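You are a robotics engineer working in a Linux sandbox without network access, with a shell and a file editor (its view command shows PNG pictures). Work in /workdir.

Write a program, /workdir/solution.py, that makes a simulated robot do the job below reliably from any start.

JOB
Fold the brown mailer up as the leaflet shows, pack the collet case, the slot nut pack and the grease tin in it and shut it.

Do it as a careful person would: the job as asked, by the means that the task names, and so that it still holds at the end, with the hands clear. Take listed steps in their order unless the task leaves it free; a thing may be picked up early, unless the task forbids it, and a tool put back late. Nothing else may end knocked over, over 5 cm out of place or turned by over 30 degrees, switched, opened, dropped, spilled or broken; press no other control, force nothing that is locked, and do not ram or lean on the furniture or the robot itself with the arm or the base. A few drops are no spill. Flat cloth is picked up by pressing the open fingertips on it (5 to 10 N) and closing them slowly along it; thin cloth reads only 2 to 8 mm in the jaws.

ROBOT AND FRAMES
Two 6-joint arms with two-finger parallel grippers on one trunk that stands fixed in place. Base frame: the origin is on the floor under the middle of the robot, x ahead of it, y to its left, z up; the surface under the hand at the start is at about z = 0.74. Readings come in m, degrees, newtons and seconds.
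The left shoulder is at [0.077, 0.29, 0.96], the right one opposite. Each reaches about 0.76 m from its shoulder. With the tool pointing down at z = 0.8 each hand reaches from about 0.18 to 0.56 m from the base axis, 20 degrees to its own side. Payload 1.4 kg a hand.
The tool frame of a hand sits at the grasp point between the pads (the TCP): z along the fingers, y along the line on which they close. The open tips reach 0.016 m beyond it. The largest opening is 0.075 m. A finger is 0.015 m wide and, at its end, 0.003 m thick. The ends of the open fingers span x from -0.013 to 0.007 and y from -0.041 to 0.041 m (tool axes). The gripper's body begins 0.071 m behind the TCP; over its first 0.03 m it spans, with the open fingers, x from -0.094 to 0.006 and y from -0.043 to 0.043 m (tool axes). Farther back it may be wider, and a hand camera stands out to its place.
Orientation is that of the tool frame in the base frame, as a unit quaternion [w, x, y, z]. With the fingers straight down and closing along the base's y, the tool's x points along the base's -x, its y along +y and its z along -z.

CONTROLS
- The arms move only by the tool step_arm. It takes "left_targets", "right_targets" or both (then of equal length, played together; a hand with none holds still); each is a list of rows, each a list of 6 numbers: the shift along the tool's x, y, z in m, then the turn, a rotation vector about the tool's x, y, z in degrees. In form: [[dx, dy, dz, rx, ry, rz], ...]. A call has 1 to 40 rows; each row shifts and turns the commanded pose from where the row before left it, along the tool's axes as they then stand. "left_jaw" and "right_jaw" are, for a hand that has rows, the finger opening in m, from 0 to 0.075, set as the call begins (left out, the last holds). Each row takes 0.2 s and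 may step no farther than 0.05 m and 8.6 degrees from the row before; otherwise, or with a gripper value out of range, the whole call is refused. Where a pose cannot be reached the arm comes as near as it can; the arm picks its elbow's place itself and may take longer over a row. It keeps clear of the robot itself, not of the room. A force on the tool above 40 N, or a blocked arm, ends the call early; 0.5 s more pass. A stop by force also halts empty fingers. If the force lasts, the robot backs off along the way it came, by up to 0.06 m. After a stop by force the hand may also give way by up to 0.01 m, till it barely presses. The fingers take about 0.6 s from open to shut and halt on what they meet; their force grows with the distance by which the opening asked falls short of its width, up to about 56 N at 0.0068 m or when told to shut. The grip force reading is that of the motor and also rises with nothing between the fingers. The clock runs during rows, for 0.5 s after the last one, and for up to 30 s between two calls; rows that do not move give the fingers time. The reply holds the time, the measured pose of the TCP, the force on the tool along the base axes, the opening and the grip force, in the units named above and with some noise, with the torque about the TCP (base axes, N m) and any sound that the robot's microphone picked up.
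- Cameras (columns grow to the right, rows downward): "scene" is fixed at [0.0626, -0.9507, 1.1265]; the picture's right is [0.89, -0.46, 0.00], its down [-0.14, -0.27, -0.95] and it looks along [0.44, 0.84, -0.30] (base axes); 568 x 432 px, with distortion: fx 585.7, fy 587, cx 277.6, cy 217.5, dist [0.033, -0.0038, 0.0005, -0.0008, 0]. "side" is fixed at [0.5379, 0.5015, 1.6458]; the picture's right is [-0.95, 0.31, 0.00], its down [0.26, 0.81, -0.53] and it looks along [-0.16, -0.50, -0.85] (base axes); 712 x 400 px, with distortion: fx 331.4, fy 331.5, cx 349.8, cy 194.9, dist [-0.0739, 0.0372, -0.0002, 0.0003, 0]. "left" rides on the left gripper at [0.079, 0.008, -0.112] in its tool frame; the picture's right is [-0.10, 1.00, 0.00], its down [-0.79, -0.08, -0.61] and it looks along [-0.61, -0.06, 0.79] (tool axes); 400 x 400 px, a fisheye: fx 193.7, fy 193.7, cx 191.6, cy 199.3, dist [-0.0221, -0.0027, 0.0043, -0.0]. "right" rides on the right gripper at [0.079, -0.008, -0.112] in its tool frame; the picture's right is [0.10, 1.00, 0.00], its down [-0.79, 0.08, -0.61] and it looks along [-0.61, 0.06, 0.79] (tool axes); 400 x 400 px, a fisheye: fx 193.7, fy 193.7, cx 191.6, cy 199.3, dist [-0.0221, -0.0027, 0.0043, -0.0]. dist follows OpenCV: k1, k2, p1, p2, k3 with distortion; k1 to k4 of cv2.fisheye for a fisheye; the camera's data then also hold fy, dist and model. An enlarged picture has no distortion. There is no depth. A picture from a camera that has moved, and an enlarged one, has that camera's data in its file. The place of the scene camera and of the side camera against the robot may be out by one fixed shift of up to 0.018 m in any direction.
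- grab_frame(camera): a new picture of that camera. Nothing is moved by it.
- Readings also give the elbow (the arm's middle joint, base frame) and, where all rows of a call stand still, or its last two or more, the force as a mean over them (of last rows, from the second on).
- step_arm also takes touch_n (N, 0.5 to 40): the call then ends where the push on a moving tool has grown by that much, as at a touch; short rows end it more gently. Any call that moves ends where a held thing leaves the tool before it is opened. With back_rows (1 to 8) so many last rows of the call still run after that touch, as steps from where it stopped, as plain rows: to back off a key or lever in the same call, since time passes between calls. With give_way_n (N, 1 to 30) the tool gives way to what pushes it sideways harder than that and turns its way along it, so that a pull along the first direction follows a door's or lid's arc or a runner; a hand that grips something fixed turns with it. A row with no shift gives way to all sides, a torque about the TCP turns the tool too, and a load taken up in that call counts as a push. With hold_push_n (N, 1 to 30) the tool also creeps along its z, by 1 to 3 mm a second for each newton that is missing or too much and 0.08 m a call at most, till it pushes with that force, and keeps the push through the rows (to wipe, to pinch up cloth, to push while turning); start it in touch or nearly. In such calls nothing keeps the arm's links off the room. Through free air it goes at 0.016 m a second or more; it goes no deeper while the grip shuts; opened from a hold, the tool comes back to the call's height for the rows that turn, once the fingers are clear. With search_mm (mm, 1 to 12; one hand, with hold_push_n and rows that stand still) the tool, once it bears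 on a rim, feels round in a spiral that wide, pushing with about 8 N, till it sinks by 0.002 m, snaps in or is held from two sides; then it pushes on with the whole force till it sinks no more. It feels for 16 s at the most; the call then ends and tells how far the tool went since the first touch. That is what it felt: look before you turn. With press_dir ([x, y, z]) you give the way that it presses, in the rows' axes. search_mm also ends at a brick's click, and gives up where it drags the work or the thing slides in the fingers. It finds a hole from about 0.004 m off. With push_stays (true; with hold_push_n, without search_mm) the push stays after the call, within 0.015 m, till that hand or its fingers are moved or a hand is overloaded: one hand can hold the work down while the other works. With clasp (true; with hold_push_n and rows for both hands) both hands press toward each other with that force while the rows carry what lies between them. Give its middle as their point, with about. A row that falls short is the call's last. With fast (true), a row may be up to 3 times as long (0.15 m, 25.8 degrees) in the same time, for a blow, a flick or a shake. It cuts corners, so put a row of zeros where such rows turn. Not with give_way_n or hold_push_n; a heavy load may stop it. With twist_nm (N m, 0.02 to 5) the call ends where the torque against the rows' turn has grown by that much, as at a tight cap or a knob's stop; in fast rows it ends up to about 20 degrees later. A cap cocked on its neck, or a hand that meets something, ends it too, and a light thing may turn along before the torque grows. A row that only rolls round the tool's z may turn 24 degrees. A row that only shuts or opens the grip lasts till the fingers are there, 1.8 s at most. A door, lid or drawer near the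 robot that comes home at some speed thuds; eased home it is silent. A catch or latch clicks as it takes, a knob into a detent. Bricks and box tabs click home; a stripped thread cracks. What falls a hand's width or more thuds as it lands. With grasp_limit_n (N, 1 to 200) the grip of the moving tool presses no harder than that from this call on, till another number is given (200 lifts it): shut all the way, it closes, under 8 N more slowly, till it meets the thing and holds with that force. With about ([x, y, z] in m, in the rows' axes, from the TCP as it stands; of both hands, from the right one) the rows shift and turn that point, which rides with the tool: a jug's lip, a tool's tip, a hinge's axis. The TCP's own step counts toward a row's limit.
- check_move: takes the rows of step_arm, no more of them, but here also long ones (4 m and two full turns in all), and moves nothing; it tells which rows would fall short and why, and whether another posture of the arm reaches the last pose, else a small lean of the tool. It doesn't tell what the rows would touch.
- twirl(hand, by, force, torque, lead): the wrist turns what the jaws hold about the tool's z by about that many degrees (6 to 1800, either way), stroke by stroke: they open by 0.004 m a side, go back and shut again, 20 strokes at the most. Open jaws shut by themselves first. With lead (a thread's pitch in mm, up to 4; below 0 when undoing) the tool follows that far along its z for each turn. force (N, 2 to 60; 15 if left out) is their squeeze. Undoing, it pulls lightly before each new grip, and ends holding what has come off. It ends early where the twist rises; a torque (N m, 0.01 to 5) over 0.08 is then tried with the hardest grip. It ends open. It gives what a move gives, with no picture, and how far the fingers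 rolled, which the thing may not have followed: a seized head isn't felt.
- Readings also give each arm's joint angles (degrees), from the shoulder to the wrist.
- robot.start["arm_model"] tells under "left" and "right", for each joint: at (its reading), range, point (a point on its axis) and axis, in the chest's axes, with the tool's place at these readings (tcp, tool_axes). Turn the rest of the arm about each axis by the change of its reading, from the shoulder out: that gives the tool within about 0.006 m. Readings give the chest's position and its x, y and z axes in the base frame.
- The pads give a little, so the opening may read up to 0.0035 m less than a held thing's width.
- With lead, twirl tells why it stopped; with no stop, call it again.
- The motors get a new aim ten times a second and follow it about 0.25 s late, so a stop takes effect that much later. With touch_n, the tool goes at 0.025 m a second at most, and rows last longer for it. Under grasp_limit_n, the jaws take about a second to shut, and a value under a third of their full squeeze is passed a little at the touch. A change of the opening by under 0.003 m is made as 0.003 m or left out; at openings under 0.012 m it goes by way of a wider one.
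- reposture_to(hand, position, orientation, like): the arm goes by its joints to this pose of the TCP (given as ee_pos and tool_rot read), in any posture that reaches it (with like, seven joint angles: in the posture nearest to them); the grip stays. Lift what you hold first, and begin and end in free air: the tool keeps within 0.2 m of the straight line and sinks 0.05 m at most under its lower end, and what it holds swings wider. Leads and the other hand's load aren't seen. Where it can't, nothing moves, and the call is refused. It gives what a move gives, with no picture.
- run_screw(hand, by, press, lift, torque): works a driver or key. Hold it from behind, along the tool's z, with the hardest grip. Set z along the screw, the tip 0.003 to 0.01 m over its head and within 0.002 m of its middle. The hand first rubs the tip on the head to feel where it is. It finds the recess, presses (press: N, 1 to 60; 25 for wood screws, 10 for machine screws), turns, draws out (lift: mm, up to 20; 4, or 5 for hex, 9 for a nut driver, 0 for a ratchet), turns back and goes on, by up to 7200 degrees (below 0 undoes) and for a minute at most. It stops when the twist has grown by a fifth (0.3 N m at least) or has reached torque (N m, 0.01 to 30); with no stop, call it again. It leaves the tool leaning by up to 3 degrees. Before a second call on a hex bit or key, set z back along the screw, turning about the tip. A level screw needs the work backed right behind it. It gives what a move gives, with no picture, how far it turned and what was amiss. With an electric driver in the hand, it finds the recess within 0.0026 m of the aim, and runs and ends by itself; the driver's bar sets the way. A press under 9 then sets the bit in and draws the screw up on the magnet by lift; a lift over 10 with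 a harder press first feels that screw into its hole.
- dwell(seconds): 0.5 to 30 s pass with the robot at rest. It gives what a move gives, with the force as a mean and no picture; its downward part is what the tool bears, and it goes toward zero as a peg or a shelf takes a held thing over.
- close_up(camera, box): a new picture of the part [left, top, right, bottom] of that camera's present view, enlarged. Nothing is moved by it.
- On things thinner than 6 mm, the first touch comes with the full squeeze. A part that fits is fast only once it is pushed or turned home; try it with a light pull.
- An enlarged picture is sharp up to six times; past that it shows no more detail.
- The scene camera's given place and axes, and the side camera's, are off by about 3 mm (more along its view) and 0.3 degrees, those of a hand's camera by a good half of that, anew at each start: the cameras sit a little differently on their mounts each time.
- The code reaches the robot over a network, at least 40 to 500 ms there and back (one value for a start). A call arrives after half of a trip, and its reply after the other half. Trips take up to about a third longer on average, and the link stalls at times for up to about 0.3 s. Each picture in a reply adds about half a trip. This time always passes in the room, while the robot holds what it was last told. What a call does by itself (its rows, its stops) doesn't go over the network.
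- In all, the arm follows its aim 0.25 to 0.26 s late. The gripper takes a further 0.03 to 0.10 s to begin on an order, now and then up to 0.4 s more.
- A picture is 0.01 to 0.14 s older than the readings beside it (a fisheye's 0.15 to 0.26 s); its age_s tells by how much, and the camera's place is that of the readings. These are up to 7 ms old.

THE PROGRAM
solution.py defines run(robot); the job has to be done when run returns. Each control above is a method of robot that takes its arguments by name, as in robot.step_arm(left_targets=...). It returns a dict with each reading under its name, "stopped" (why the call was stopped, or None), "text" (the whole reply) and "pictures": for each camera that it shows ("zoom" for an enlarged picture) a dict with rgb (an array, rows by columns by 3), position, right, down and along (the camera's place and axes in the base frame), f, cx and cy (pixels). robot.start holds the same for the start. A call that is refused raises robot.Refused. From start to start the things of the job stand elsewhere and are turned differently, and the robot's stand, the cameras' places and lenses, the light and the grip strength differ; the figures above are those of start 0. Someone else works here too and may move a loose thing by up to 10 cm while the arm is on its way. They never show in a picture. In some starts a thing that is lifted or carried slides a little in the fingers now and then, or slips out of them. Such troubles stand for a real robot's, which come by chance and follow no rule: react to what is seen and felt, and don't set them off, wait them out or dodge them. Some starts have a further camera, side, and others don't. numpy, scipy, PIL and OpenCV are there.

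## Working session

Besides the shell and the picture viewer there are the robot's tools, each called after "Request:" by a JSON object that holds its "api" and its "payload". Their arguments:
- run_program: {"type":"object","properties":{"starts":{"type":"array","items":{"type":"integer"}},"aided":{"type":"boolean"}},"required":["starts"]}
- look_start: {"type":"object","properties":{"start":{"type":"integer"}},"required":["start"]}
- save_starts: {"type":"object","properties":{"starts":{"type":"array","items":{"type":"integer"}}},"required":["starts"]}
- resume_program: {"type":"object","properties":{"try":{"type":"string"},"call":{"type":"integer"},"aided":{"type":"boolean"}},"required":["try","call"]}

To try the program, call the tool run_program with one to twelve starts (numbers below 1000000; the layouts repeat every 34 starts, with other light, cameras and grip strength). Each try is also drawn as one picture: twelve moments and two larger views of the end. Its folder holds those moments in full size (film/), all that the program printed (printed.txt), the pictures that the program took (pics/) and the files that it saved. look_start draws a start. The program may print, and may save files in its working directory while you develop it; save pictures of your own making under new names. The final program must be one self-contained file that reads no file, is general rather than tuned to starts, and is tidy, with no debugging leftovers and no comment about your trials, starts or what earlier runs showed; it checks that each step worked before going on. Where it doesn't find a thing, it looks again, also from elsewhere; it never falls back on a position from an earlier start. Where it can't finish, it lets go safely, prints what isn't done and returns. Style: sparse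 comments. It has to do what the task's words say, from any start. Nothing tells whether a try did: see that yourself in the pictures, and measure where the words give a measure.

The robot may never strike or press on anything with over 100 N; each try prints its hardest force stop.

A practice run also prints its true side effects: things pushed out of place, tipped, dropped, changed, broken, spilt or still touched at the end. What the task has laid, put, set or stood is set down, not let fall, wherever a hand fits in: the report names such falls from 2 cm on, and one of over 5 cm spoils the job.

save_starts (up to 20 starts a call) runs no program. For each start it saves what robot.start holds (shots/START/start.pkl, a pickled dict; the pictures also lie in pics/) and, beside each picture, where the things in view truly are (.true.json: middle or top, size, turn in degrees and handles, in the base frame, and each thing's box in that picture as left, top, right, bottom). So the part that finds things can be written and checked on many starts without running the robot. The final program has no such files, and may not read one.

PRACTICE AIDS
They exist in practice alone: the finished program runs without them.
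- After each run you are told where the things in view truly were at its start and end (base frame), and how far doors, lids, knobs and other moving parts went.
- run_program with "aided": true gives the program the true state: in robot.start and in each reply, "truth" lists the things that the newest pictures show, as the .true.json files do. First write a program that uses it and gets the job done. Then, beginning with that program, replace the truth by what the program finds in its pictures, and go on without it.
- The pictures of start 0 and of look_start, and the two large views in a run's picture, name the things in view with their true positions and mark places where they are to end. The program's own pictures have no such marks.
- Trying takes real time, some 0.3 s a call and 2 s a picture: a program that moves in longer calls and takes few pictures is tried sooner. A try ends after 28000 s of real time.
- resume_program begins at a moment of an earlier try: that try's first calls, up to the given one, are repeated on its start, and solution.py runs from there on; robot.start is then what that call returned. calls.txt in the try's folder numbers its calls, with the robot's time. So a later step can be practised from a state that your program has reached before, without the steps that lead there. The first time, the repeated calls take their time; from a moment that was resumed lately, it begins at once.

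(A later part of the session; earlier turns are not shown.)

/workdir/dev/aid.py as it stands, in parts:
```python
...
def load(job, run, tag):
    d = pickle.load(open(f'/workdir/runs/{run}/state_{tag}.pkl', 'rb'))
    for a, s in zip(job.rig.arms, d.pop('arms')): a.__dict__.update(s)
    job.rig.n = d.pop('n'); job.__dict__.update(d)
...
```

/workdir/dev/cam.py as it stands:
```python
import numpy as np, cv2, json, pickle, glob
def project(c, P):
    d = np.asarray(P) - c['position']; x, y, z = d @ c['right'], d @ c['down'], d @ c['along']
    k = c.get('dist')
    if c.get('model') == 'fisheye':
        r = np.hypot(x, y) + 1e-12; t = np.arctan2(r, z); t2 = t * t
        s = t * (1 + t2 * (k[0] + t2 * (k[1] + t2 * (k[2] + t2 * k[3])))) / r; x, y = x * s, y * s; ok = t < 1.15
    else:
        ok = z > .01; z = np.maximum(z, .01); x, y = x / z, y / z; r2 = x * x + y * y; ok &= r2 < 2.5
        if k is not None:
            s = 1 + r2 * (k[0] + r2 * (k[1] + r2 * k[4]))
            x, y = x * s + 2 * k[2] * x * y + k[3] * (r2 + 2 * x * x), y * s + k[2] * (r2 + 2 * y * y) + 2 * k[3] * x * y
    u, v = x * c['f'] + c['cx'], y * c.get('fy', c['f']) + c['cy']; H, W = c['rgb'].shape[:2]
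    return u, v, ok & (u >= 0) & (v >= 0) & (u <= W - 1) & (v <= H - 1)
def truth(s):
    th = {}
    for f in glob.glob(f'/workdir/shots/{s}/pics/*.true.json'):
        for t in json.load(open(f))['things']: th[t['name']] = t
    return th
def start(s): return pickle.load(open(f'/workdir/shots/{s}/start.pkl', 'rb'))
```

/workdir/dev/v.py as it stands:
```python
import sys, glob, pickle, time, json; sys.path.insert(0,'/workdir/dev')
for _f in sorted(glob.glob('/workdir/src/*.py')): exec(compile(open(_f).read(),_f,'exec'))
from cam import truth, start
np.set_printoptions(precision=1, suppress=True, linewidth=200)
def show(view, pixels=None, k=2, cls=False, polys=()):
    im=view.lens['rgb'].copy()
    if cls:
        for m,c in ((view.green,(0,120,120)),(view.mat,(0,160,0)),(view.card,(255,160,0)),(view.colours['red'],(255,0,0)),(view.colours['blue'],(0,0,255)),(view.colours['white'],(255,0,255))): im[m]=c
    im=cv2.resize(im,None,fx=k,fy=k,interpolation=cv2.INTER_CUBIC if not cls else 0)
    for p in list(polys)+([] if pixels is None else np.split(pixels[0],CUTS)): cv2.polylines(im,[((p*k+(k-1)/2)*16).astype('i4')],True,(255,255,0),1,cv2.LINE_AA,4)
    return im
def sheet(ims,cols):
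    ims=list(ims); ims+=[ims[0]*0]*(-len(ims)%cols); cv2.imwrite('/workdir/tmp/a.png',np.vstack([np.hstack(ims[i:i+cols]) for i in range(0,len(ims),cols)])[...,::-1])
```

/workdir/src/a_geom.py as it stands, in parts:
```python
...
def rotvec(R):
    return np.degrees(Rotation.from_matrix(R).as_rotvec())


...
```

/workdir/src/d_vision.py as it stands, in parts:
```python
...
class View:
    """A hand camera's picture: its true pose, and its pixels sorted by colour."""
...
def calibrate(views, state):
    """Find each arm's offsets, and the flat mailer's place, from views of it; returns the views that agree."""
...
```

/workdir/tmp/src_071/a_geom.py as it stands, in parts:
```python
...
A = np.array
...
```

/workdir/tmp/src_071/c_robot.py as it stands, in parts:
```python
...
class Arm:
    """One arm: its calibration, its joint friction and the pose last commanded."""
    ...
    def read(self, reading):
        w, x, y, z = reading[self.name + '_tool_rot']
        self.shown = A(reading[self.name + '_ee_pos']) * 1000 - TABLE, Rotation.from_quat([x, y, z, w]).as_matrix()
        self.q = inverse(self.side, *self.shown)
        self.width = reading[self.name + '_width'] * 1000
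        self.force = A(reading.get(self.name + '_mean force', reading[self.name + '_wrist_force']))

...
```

View /workdir/tmp/a.png

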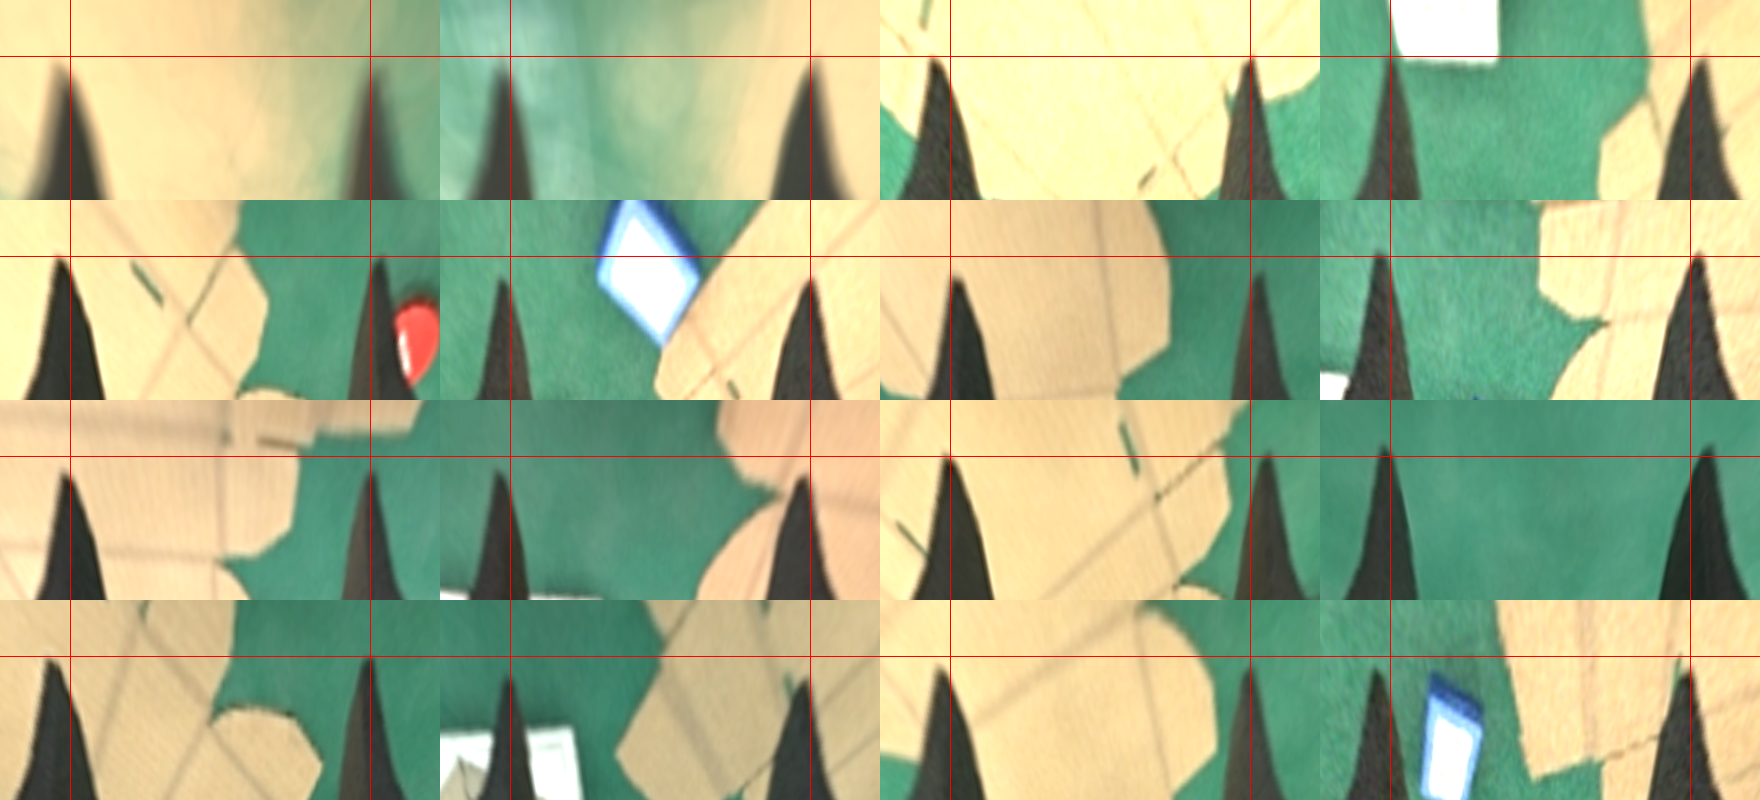

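```bash
cd /workdir && cat > tmp/v2.py <<'E'
exec(open('/workdir/dev/v.py').read())
acc={}; M={}
for s in range(34):
    d=start(s)
    for h,sd in (('left',1),('right',-1)):
        v=View(Arm(h,sd,d),d['pictures'][h]); acc.setdefault(h,[]).append(v.lens['rgb'][160:240,110:280]); M.setdefault(h,[]).append(np.r_[v.mount[0],rotvec(v.mount[1]),v.lens['f'],v.lens['cx'],v.lens['cy']])
np.set_printoptions(precision=2)
for h in M: print(h,np.mean(M[h],0),np.std(M[h],0))
def mark(im):
    im=cv2.resize(np.clip(im*1.8,0,255).astype('u1'),None,fx=2.6,fy=2.6,interpolation=cv2.INTER_CUBIC)
    for x in (80,335): cv2.line(im,(x,0),(x,300),(255,0,0))
    cv2.line(im,(0,40),(500,40),(255,0,0)); return im
sheet([mark(np.mean(acc[h],0)) for h in acc]+[mark(acc[h][s]) for s in (0,3,5,9,12,20,27) for h in acc],4)
E
python3 tmp/v2.py
```

```text
left [  78.92    7.86 -113.52  -28.42  -31.36   91.76  193.7   191.6   199.3 ] [1.03 1.2  0.22 0.08 0.09 0.06 0.   0.   0.  ]
right [  79.01   -7.72 -113.11  -30.56  -27.73   81.12  193.7   191.6   199.3 ] [0.21 0.2  0.2  0.07 0.08 0.05 0.   0.   0.  ]
```

View /workdir/tmp/a.png

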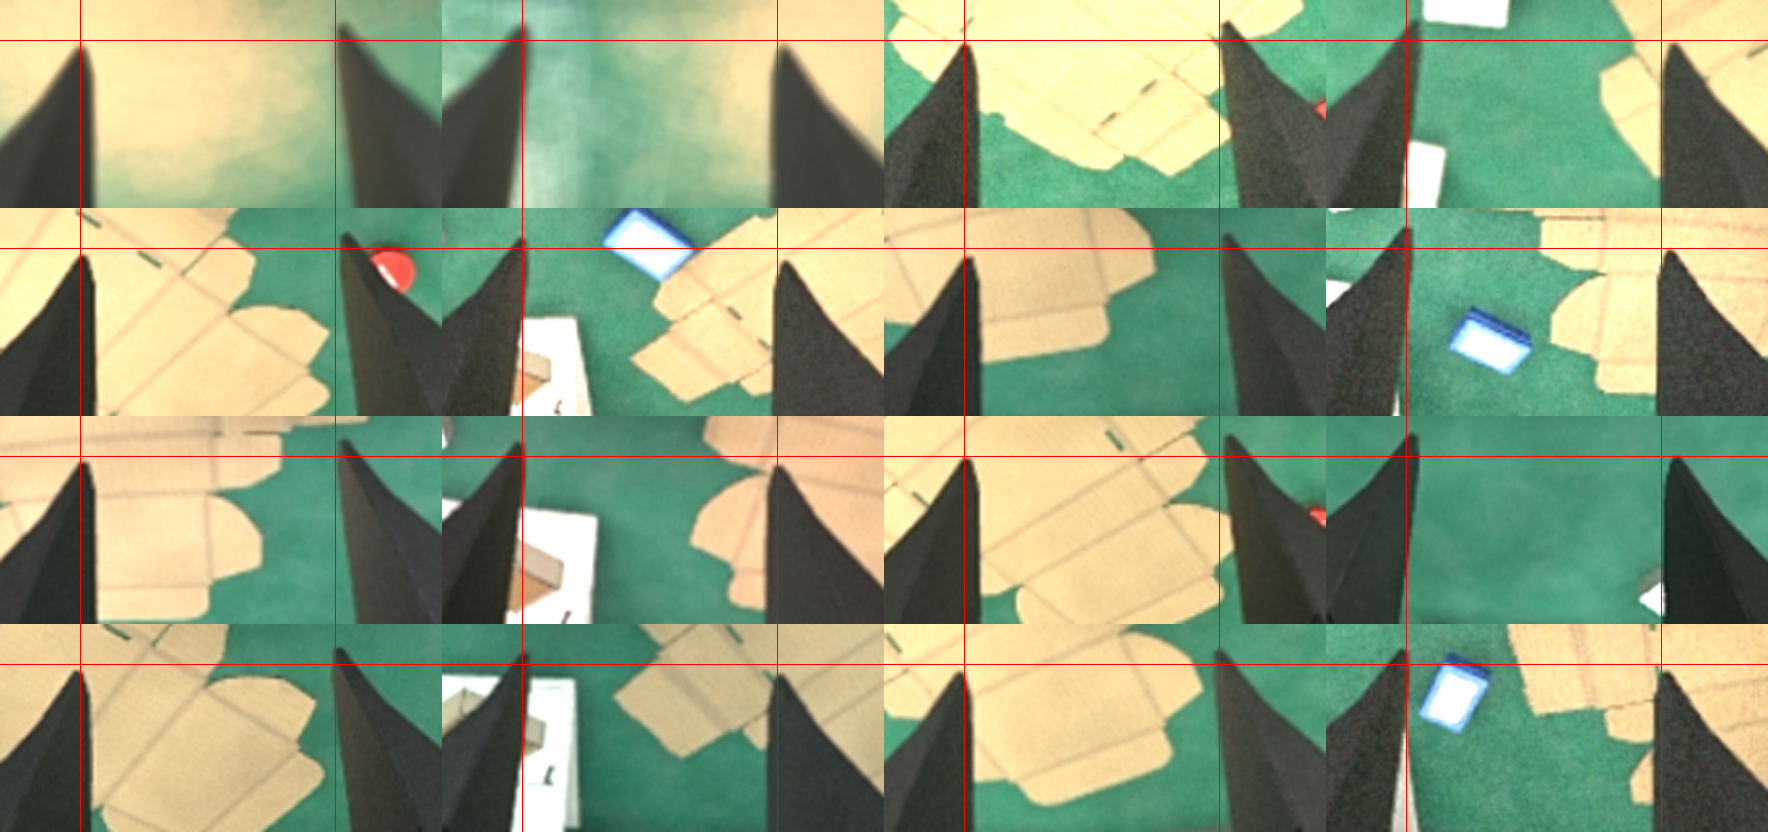

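```bash
cd /workdir && cat > tmp/v3.py <<'E'
exec(open('/workdir/dev/v.py').read())
np.set_printoptions(precision=2)
R=pickle.load(open('runs/016_start9/views.pkl','rb')); F=pickle.load(open('tmp/fix9.pkl','rb'))
for h in F: print(h,F[h])
def views(idx):
    out=[]; arms={}
    for h,sd in (('left',1),('right',-1)):
        rs=[r for r in R if r['h']==h]; a=Arm(h,sd,rs[0]['last']); arms[h]=a
        for i in idx:
            prev=Arm(h,sd,rs[i-1]['last']).q; a.read(rs[i]['last']); a.way=np.sign(a.q-prev); out.append(View(a,rs[i]['pic']))
    return out,arms
V,_=views(range(1,45))
for h in ('left','right'): m=A([np.r_[v.mount[0],rotvec(v.mount[1])] for v in V if v.arm.name==h]); print(m.mean(0),m.std(0))
for idx in (range(1,10),range(10,19),range(19,28),range(28,37),range(1,45)):
    V,arms=views(idx); st=A([358,8,-91.]+[0]*16); t=time.time(); ok=calibrate(V,st)
    print(len(ok),len(V),st[:3],arms['left'].fix[12:],arms['right'].fix[12:],round(time.time()-t,1))
E
python3 tmp/v3.py
```

```text
left [-0.18  0.1   0.27 -0.    0.79  1.38  3.05 -1.54  1.88  0.08 -0.94 -0.4  -0.92 -0.1  -1.1  -0.17  0.03 -0.59]
right [ 0.24  0.29  0.08 -0.3   1.33 -2.18  3.86  3.58  3.21 -0.09 -0.97  0.15  0.38  1.39 -0.74 -0.04  0.13 -1.24]
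[  78.05    7.73 -113.08  -28.4   -31.39   91.75] [0.46 0.94 0.42 0.05 0.08 0.05]
[  78.82   -7.72 -112.88  -30.53  -27.71   81.1 ] [0.27 0.26 0.19 0.05 0.06 0.06]
18 18 [352.68   6.7  -91.49] [-1.2   0.51 -0.93 -0.18  0.05 -0.66] [ 0.7   0.8  -0.86 -0.16  0.25 -1.06] 2.0
18 18 [353.42   6.94 -91.22] [-0.87 -0.15 -1.16 -0.2  -0.01 -0.56] [ 0.13  1.35 -0.48  0.02  0.09 -1.23] 1.7
18 18 [352.09   5.78 -91.32] [-0.97 -0.1  -2.53 -0.17 -0.11 -0.58] [ 0.48  1.48 -1.01 -0.01  0.1  -1.25] 1.9
18 18 [353.38   6.61 -91.3 ] [-0.42 -0.21 -1.18 -0.11  0.1  -0.54] [ 0.43  1.12 -0.66 -0.07  0.09 -1.19] 1.8
87 88 [352.51   6.59 -91.27] [-0.83 -0.03 -1.63 -0.17  0.01 -0.59] [ 0.47  1.41 -0.82 -0.03  0.11 -1.23] 8.4
```

```bash
cd /workdir; ls; wc -l src/*.py dev/*.py; cat dev/b.sh; cat src/a_geom.py src/b_model.py
```

```text
__pycache__
dev
pics
runs
shots
solution.py
src
start0
tmp
  132 src/a_geom.py
   49 src/b_model.py
  213 src/c_robot.py
  301 src/d_vision.py
  303 src/e_steps.py
   48 src/f_pack.py
   84 src/g_close.py
   85 dev/aid.py
   20 dev/cam.py
   18 dev/e1.py
   31 dev/e2.py
   27 dev/e3.py
   17 dev/e4.py
  112 dev/geo.py
  109 dev/lib0.py
   54 dev/model.py
   13 dev/mont.py
   13 dev/v.py
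    7 dev/x1.py
    6 dev/x2.py
 1642 total
#!/bin/bash
cd /workdir; cat src/*.py dev/aid.py "$@" > solution.py; python3 -m py_compile solution.py && echo ok
"""Fold the roll-end mailer, pack the three things in it and shut it.

Lengths are in mm and angles in degrees; world z is 0 on the table top.
"""
import re

import cv2
import numpy as np
from scipy.ndimage import map_coordinates
from scipy.optimize import least_squares
from scipy.spatial.transform import Rotation

A = np.array
TABLE = A([0, 0, 740.])
UP = A([0, 0, 1.])


class Trouble(Exception):
    """A step cannot be finished."""


# ---------------------------------------------------------------- geometry
def sin(a):
    return np.sin(np.radians(a))


def cos(a):
    return np.cos(np.radians(a))


def unit(v):
    return A(v, float) / np.linalg.norm(v)


def wrap(a):
    return (a + 180) % 360 - 180


def rot(v):
    return cv2.Rodrigues(np.radians(A(v, float)))[0]


def rotvec(R):
    return np.degrees(Rotation.from_matrix(R).as_rotvec())


def Rx(a):
    return rot([a, 0, 0])


def Ry(a):
    return rot([0, a, 0])


def Rz(a):
    return rot([0, 0, a])


def aim(z, x):
    """Tool orientation with the fingers along z and the camera toward x."""
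    z = unit(z)
    x = unit(x - z * np.dot(x, z))
    return np.c_[x, np.cross(z, x), z]


# ---------------------------------------------------------------- arm kinematics
LEFT, RIGHT = 1, -1
DOWN = np.diag([-1., 1, -1])
FLANGE = A([[0, 0, 1.], [0, 1, 0], [-1, 0, 0]])
WRIST = A([44, 0, 166.5])
LOW = A([-148, -88, 2, -88, 2, -118.])
HIGH = A([173, 118, 175, 88, 178, 118.])
STIFFNESS = A([80, 80, 80, 10, 10, 10.]) * 1000 * np.pi / 180


def forward(side, q):
    """Tool place and orientation, and a point and the axis of each joint."""
    p = A([60, 300 * side, 220.])
    points, axes = [p], [-side * UP]
    R = Rz(-side * q[0])
    for link, bend in (((20, 0, 0), q[1]), ((0, 0, 264), q[2] - 90), ((245, 0, 60), q[3])):
        p = p + R @ link
        points.append(p)
        axes.append(R[:, 1])
        R = R @ Ry(bend)
    p = p + R[:, 0] * 74
    axes.append(side * R[:, 2])
    R = R @ Rz(side * (q[4] - 90))
    axes.append(-side * R[:, 0])
    R = R @ Rx(-side * q[5]) @ FLANGE
    return p + R @ WRIST, R, A(points + [p, p]), A(axes)


def inverse(side, p, R):
    """Joint angles for a tool pose; out of reach, the third is below its range."""
    w = p - R @ WRIST - [60, 300 * side, 220]
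    turn = np.degrees(np.arctan2(w[1], w[0]))
    M = Rz(-turn) @ R @ FLANGE.T
    pitch = np.arctan2(-M[2, 0], M[0, 0])
    r, z = np.hypot(w[0], w[1]) - 20 - 74 * np.cos(pitch), w[2] + 74 * np.sin(pitch)
    upper, lower = 264, np.hypot(245, 60)
    c = (r * r + z * z - upper ** 2 - lower ** 2) / (2 * upper * lower)
    elbow = np.arccos(np.clip(c, -1, 1))
    q2 = np.arctan2(r, z) - np.arctan2(lower * np.sin(elbow), upper + lower * np.cos(elbow))
    q3 = elbow + np.arctan2(60, 245)
    q = np.degrees([0, q2, q3, pitch - q2 - q3 + np.pi / 2, np.pi / 2 + side * np.arcsin(np.clip(M[1, 0], -1, 1)),
                    -side * np.arctan2(-M[1, 2], M[1, 1])])
    q[0] = -side * turn
    if c > 1:
        q[2] = -100 * (c - 1)
    return q


def leeway(side, p, R):
    """Degrees left to the nearest joint limit or to the stretched arm."""
    q = inverse(side, p, R)
    return min((q - LOW).min(), (HIGH - q).min(), q[2] - 24)


def lean(toward, tilt, camera):
    """Fingers down, the wrist tilted toward one compass angle and the camera turned toward another."""
    return rot(tilt * A([-sin(toward), cos(toward), 0])) @ Rz(camera + 180) @ DOWN


def askew(outward, tilt, camera, dip):
    """Jaws along a compass direction and tilted that way, then dipped toward the camera."""
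    return rot(dip * A([-sin(camera), cos(camera), 0])) @ lean(outward, tilt, camera)


def fingertip(R, way, jaw):
    """Lower corner of the pad of that finger which lies toward `way`."""
    return A([6, np.sign(R[:, 1] @ way) * jaw / 2, 16])


# ---------------------------------------------------------------- the mailer
# Its frame: u along the length, v toward the lid, z up. L is the end with u < 0.
def _mirror(outline):
    return [(-u, v) for u, v in outline[::-1]]


def _both(outline):
    return outline + _mirror(outline)


def _panels():
    ear = [(90, 57), (136.5, 57), (140, 60.5), (140, 88.5), (115.5, 102.6), (90, 105)]
    wing = [(82, 108.5), (95, 111), (104, 118), (114, 131), (125.8, 154), (125.8, 189), (82, 204.5)]
    panels = {
        'base': (None, (0, 0), (0, 1), _both([(93.2, -54), (93.2, 54)])),
        'front': ('base', (0, -54), (0, -1), _both([(90, -106.6), (90, -54)])),
        'back': ('base', (0, 54), (0, 1), _both([(90, 54), (90, 107.1)])),
        'lid': ('back', (0, 107.1), (0, 1), _both([(82, 107.1), (82, 211.7)])),
        'tuck': ('lid', (0, 211.7), (0, 1), _both([(77.3, 211.7), (77.3, 240), (74, 248), (68, 254.5), (56, 257.3)]))}
    for end, s in (('L', -1), ('R', 1)):
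        for name, parent, crease, outline in (
                ('front ear', 'front', 90, [(u, -v) for u, v in ear[::-1]]),
                ('back ear', 'back', 90, ear),
                ('wing', 'lid', 82, wing),
                ('outer', 'base', 93.2, [(93.2, -55.3), (146.3, -55.3), (146.3, 55.3), (93.2, 55.3)]),
                ('top', 'outer' + end, 146.3, [(146.3, -52), (153.1, -51.6), (153.1, 51.6), (146.3, 52)]),
                ('inner', 'top' + end, 153.1, [(153.1, -51.6), (204.2, -48.3), (204.2, 48.3), (153.1, 51.6)])):
            panels[name + end] = parent, (crease * s, 0), (s, 0), outline if s > 0 else _mirror(outline)
    return panels


# name: parent, point on the crease, way from the crease to the free edge, outline
PANELS = _panels()
NAMES = list(PANELS)
CREASES = NAMES[1:]
HALF = 1.5


def panel_frames(angles):
    """Rotation and shift that take each panel's flat (u, v, 0) into the mailer's frame."""
    frames = {'base': (np.eye(3), UP * HALF)}
    for name in CREASES:
        parent, (u, v), (du, dv), _ = PANELS[name]
        R, t = frames[parent]
        turn, p = rot(A([dv, -du, 0]) * angles.get(name, 0.)), A([u, v, 0.])
        frames[name] = R @ turn, t + R @ (p - turn @ p)
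    return frames
```

```bash
cd /workdir; cat src/c_robot.py
```

```text
# ---------------------------------------------------------------- the arms
BACKLASH = A([.16, .04, 0, .03, .08, .03])
SAG = A([0, .04, .085, .34, .3, 0]) * 9.8e-3
BENCH = A([380, 0, 0.])
TIP = A([0, 0, 16.])
NO_FORCE = np.zeros(3)


def true_pose(side, q, way, fix):
    """Where the tool is at joint readings q; fix holds joint, base and wrist offsets."""
    p, R, points, axes = forward(side, q)
    weight = np.zeros(6)
    for centre, kg, last in (((points[1] + points[2]) / 2, 1.5, 2), ((points[2] + points[3]) / 2, 1., 3),
                             (points[4], .8, 4), (p - R @ [30, 0, 90], .6, 6)):
        lever = centre - points[:last]
        weight[:last] += kg * (axes[:last, 1] * lever[:, 0] - axes[:last, 0] * lever[:, 1])
    p, R = forward(side, q + fix[:6] + SAG * weight - BACKLASH * way)[:2]
    tilt = rot(fix[9:12])
    return BENCH + tilt @ (p + R @ fix[12:15] - BENCH) + fix[6:9], tilt @ R @ rot(fix[15:])


class Arm:
    """One arm: its calibration, its joint friction and the pose last commanded."""

    def __init__(self, name, side, reading):
        self.name, self.side = name, side
        self.fix = np.zeros(18)
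        self.tips = np.zeros(3)
        self.lag = {1: A([.22, .55, .55, .3, .55, .43]), -1: A([.22, 1.05, .3, .65, .38, .5])}
        self.way = np.zeros(6)
        self.q = None
        self.read(reading)
        self.jaw, self.adrift = self.width, False
        self.reset()

    def read(self, reading):
        w, x, y, z = reading[self.name + '_tool_rot']
        self.shown = A(reading[self.name + '_ee_pos']) * 1000 - TABLE, Rotation.from_quat([x, y, z, w]).as_matrix()
        self.q = inverse(self.side, *self.shown)
        self.width = reading[self.name + '_width'] * 1000
        self.force = A(reading.get(self.name + '_mean force', reading[self.name + '_wrist_force']))

    def reset(self):
        self.sent, self.goal, self.trim = self.shown, self.q, np.zeros(6)
        self.push = NO_FORCE

    def pose(self, q=None):
        p, R = true_pose(self.side, self.q if q is None else q, self.way, self.fix)
        return p + R @ self.tips, R

    def point(self, at=TIP):
        p, R = self.pose()
        return p + R @ at

    def solve(self, p, R):
        """Joint readings at which the tool truly has this pose."""
        pa, Ra = p, R
        for _ in range(3):
            q = inverse(self.side, pa, Ra)
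            pt, Rt = self.pose(q)
            pa, Ra = pa + p - pt, R @ Rt.T @ Ra
        return inverse(self.side, pa, Ra)

    def row(self, q, at=TIP, push=NO_FORCE):
        """Command that brings the joints to q against their friction, while the tool point pushes."""
        step = q - self.goal
        turned = (abs(step) > .06) & (np.sign(step) != self.way)
        self.way = np.where(turned, np.sign(step), self.way)
        self.trim = np.where(turned, 0, self.trim)
        self.goal, self.push = q, push
        p, R, points, axes = forward(self.side, q)
        load = np.cross(axes, p + R @ at - points) @ push / STIFFNESS
        lead = np.where(self.way > 0, self.lag[1], self.lag[-1]) * self.way
        return forward(self.side, np.clip(q + load + lead + self.trim, LOW - 1, HIGH + 1))[:2]


class Pose:
    """The tool point `at` (tool axes) at `place` with orientation R, pushing with `push` newtons."""

    def __init__(self, place, R, at=TIP, push=NO_FORCE):
        self.place, self.R, self.at, self.push = A(place, float), R, A(at, float), A(push, float)

    def tool(self):
        return self.place - self.R @ self.at, self.R


class Rig:
    """Both arms, moved along true world poses."""

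    def __init__(self, robot):
        self.robot = robot
        self.left, self.right = Arm('left', LEFT, robot.start), Arm('right', RIGHT, robot.start)
        self.arms = self.left, self.right
        self.reading = robot.start
        self.clicks = 0

    def call(self, control, **arguments):
        reply = getattr(self.robot, control)(**arguments)
        if 'left_ee_pos' in reply:
            self.reading = reply
            self.clicks += sum(line.count('click') for line in reply['text'].split('\n') if 'heard' in line)
            for arm in self.arms:
                arm.read(reply)
        return reply

    def send(self, poses, jaws=None, **options):
        """Play lists of commanded poses, one list for each arm; False if the robot stopped short."""
        poses = {arm: list(seq) for arm, seq in poses.items()}
        count = max(map(len, poses.values()))
        rows, path = {arm: [] for arm in poses}, {arm: [arm.sent] for arm in poses}
        for i in range(count):
            steps = {arm: (path[arm][-1], seq[min(i, len(seq) - 1)]) for arm, seq in poses.items()}
            n = max(1 + int(max(np.linalg.norm(p - p0) / 48, np.linalg.norm(rotvec(R0.T @ R)) / 8.3))
                    for (p0, R0), (p, R) in steps.values())
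            for arm, ((p0, R0), (p, R)) in steps.items():
                turn = rotvec(R0.T @ R) / n
                for k in range(1, n + 1):
                    rows[arm].append(np.r_[path[arm][-1][1].T @ (p - p0) / n / 1000, turn].tolist())
                    path[arm].append((p0 + (p - p0) * k / n, R0 @ rot(turn * k)))
        for arm, jaw in (jaws or {}).items():
            arm.jaw = float(np.clip(jaw, 0, 75))
            options[arm.name + '_jaw'] = arm.jaw / 1000
        for first in range(0, max(map(len, rows.values())), 40):
            targets = {arm.name + '_targets': seq[first:first + 40] for arm, seq in rows.items()}
            reply = self.call('step_arm', **targets, **options)
            short = re.search(r'out of reach.*?row (\d+)', reply['text'])
            if reply['stopped'] or short:
                for arm in poses:
                    arm.reset()
                    arm.adrift = True
                    if not reply['stopped']:
                        arm.sent = path[arm][first + int(short[1]) - 1]
                return False
        for arm in poses:
            arm.sent = path[arm][-1]
        return True

    def lines(self, paths, speed=100, jaws=None, rest=1, **options):
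        """Straight lines through each arm's waypoints, in step, at `speed` mm a second."""
        rows = {arm: [] for arm in paths}
        last = {arm: (*arm.pose(arm.goal), arm.push) for arm in paths}
        for goals in zip(*paths.values()):
            legs, n = {}, 1
            for arm, goal in zip(paths, goals):
                p0, R0, push0 = last[arm]
                start, turn = p0 + R0 @ goal.at, rotvec(R0.T @ goal.R)
                legs[arm], last[arm] = (goal, start, R0, turn, push0), (*goal.tool(), goal.push)
                n = max(n, 1 + int(max(np.linalg.norm(goal.place - start) / (speed * .2),
                                       np.linalg.norm(turn) / min(6, 2 + speed / 25),
                                       np.linalg.norm(goal.push - push0) / (.8 + .25 * np.linalg.norm(push0)))))
            for arm, (goal, start, R0, turn, push0) in legs.items():
                for s in np.arange(1, n + 1) / n:
                    R = R0 @ rot(turn * s)
                    q = arm.solve(start + (goal.place - start) * s - R @ goal.at, R)
                    if min((q - LOW).min(), (HIGH - q).min()) < -4:
                        raise Trouble(f'the {arm.name} arm cannot reach')
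                    rows[arm].append(arm.row(q, goal.at, push0 + (goal.push - push0) * s))
        return self.send({arm: seq + seq[-1:] * rest for arm, seq in rows.items()}, jaws, **options)

    def move(self, arm, *waypoints, jaw=None, **options):
        return self.lines({arm: waypoints}, jaws=None if jaw is None else {arm: jaw}, **options)

    def swing(self, goals, jaws=None, rest=1):
        """Joint-wise move through free air to one pose for each arm."""
        poses = {}
        for arm, goal in goals.items():
            self.resync(arm)
            q0, (p, R) = arm.goal, goal.tool()
            q1 = arm.solve(p, R)
            n = 1 + int(max(abs(q1 - q0).max() / 7, np.linalg.norm(p - arm.pose(q0)[0]) / 35))
            rows = [arm.row(q0 + (q1 - q0) * s) for s in np.arange(1, n + 1) / n]
            poses[arm] = rows + rows[-1:] * rest
        return self.send(poses, jaws)

    def resync(self, arm):
        """After a stop the robot's command is only roughly known: set it outright, in free air."""
        if arm.adrift:
            p, R = arm.shown
            x, y, z, w = Rotation.from_matrix(R).as_quat()
            try:
                reply = self.call('reposture_to', hand=arm.name, position=((p + TABLE + UP * 8) / 1000).tolist(),
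                                  orientation=[w, x, y, z], like=np.insert(arm.q, 2, 0).tolist())
            except self.robot.Refused:
                return
            arm.reset()
            if not reply['stopped']:
                arm.sent, arm.adrift = (p + UP * 8, R), False

    def settle(self, arm, within=1.):
        """Take out what joint friction has left of the error, in free air."""
        for _ in range(3):
            goal = arm.goal
            error = goal - arm.q
            if np.linalg.norm(arm.pose(goal)[0] - arm.pose()[0]) < within or abs(error).max() > 3:
                return
            short = np.sign(error) == arm.way
            arm.trim = arm.trim + np.where(short, error, 0)
            arm.goal = np.where(short | (abs(error) < .12), goal, arm.q)
            self.send({arm: [arm.row(goal)] * 2})

    def learn_lag(self, arm):
        """After a move through free air, see how far each joint trails its command."""
        behind = (inverse(arm.side, *arm.sent) - arm.q) * arm.way
        for way, lag in arm.lag.items():
            lag += np.where(arm.way == way, np.clip(behind - lag, -.6, .6) * .25, 0)

    def grip(self, arm, jaw, rows=4, **options):
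        return self.send({arm: [arm.sent] * rows}, {arm: jaw}, **options)

    def wait(self, seconds):
        self.call('dwell', seconds=seconds)
```

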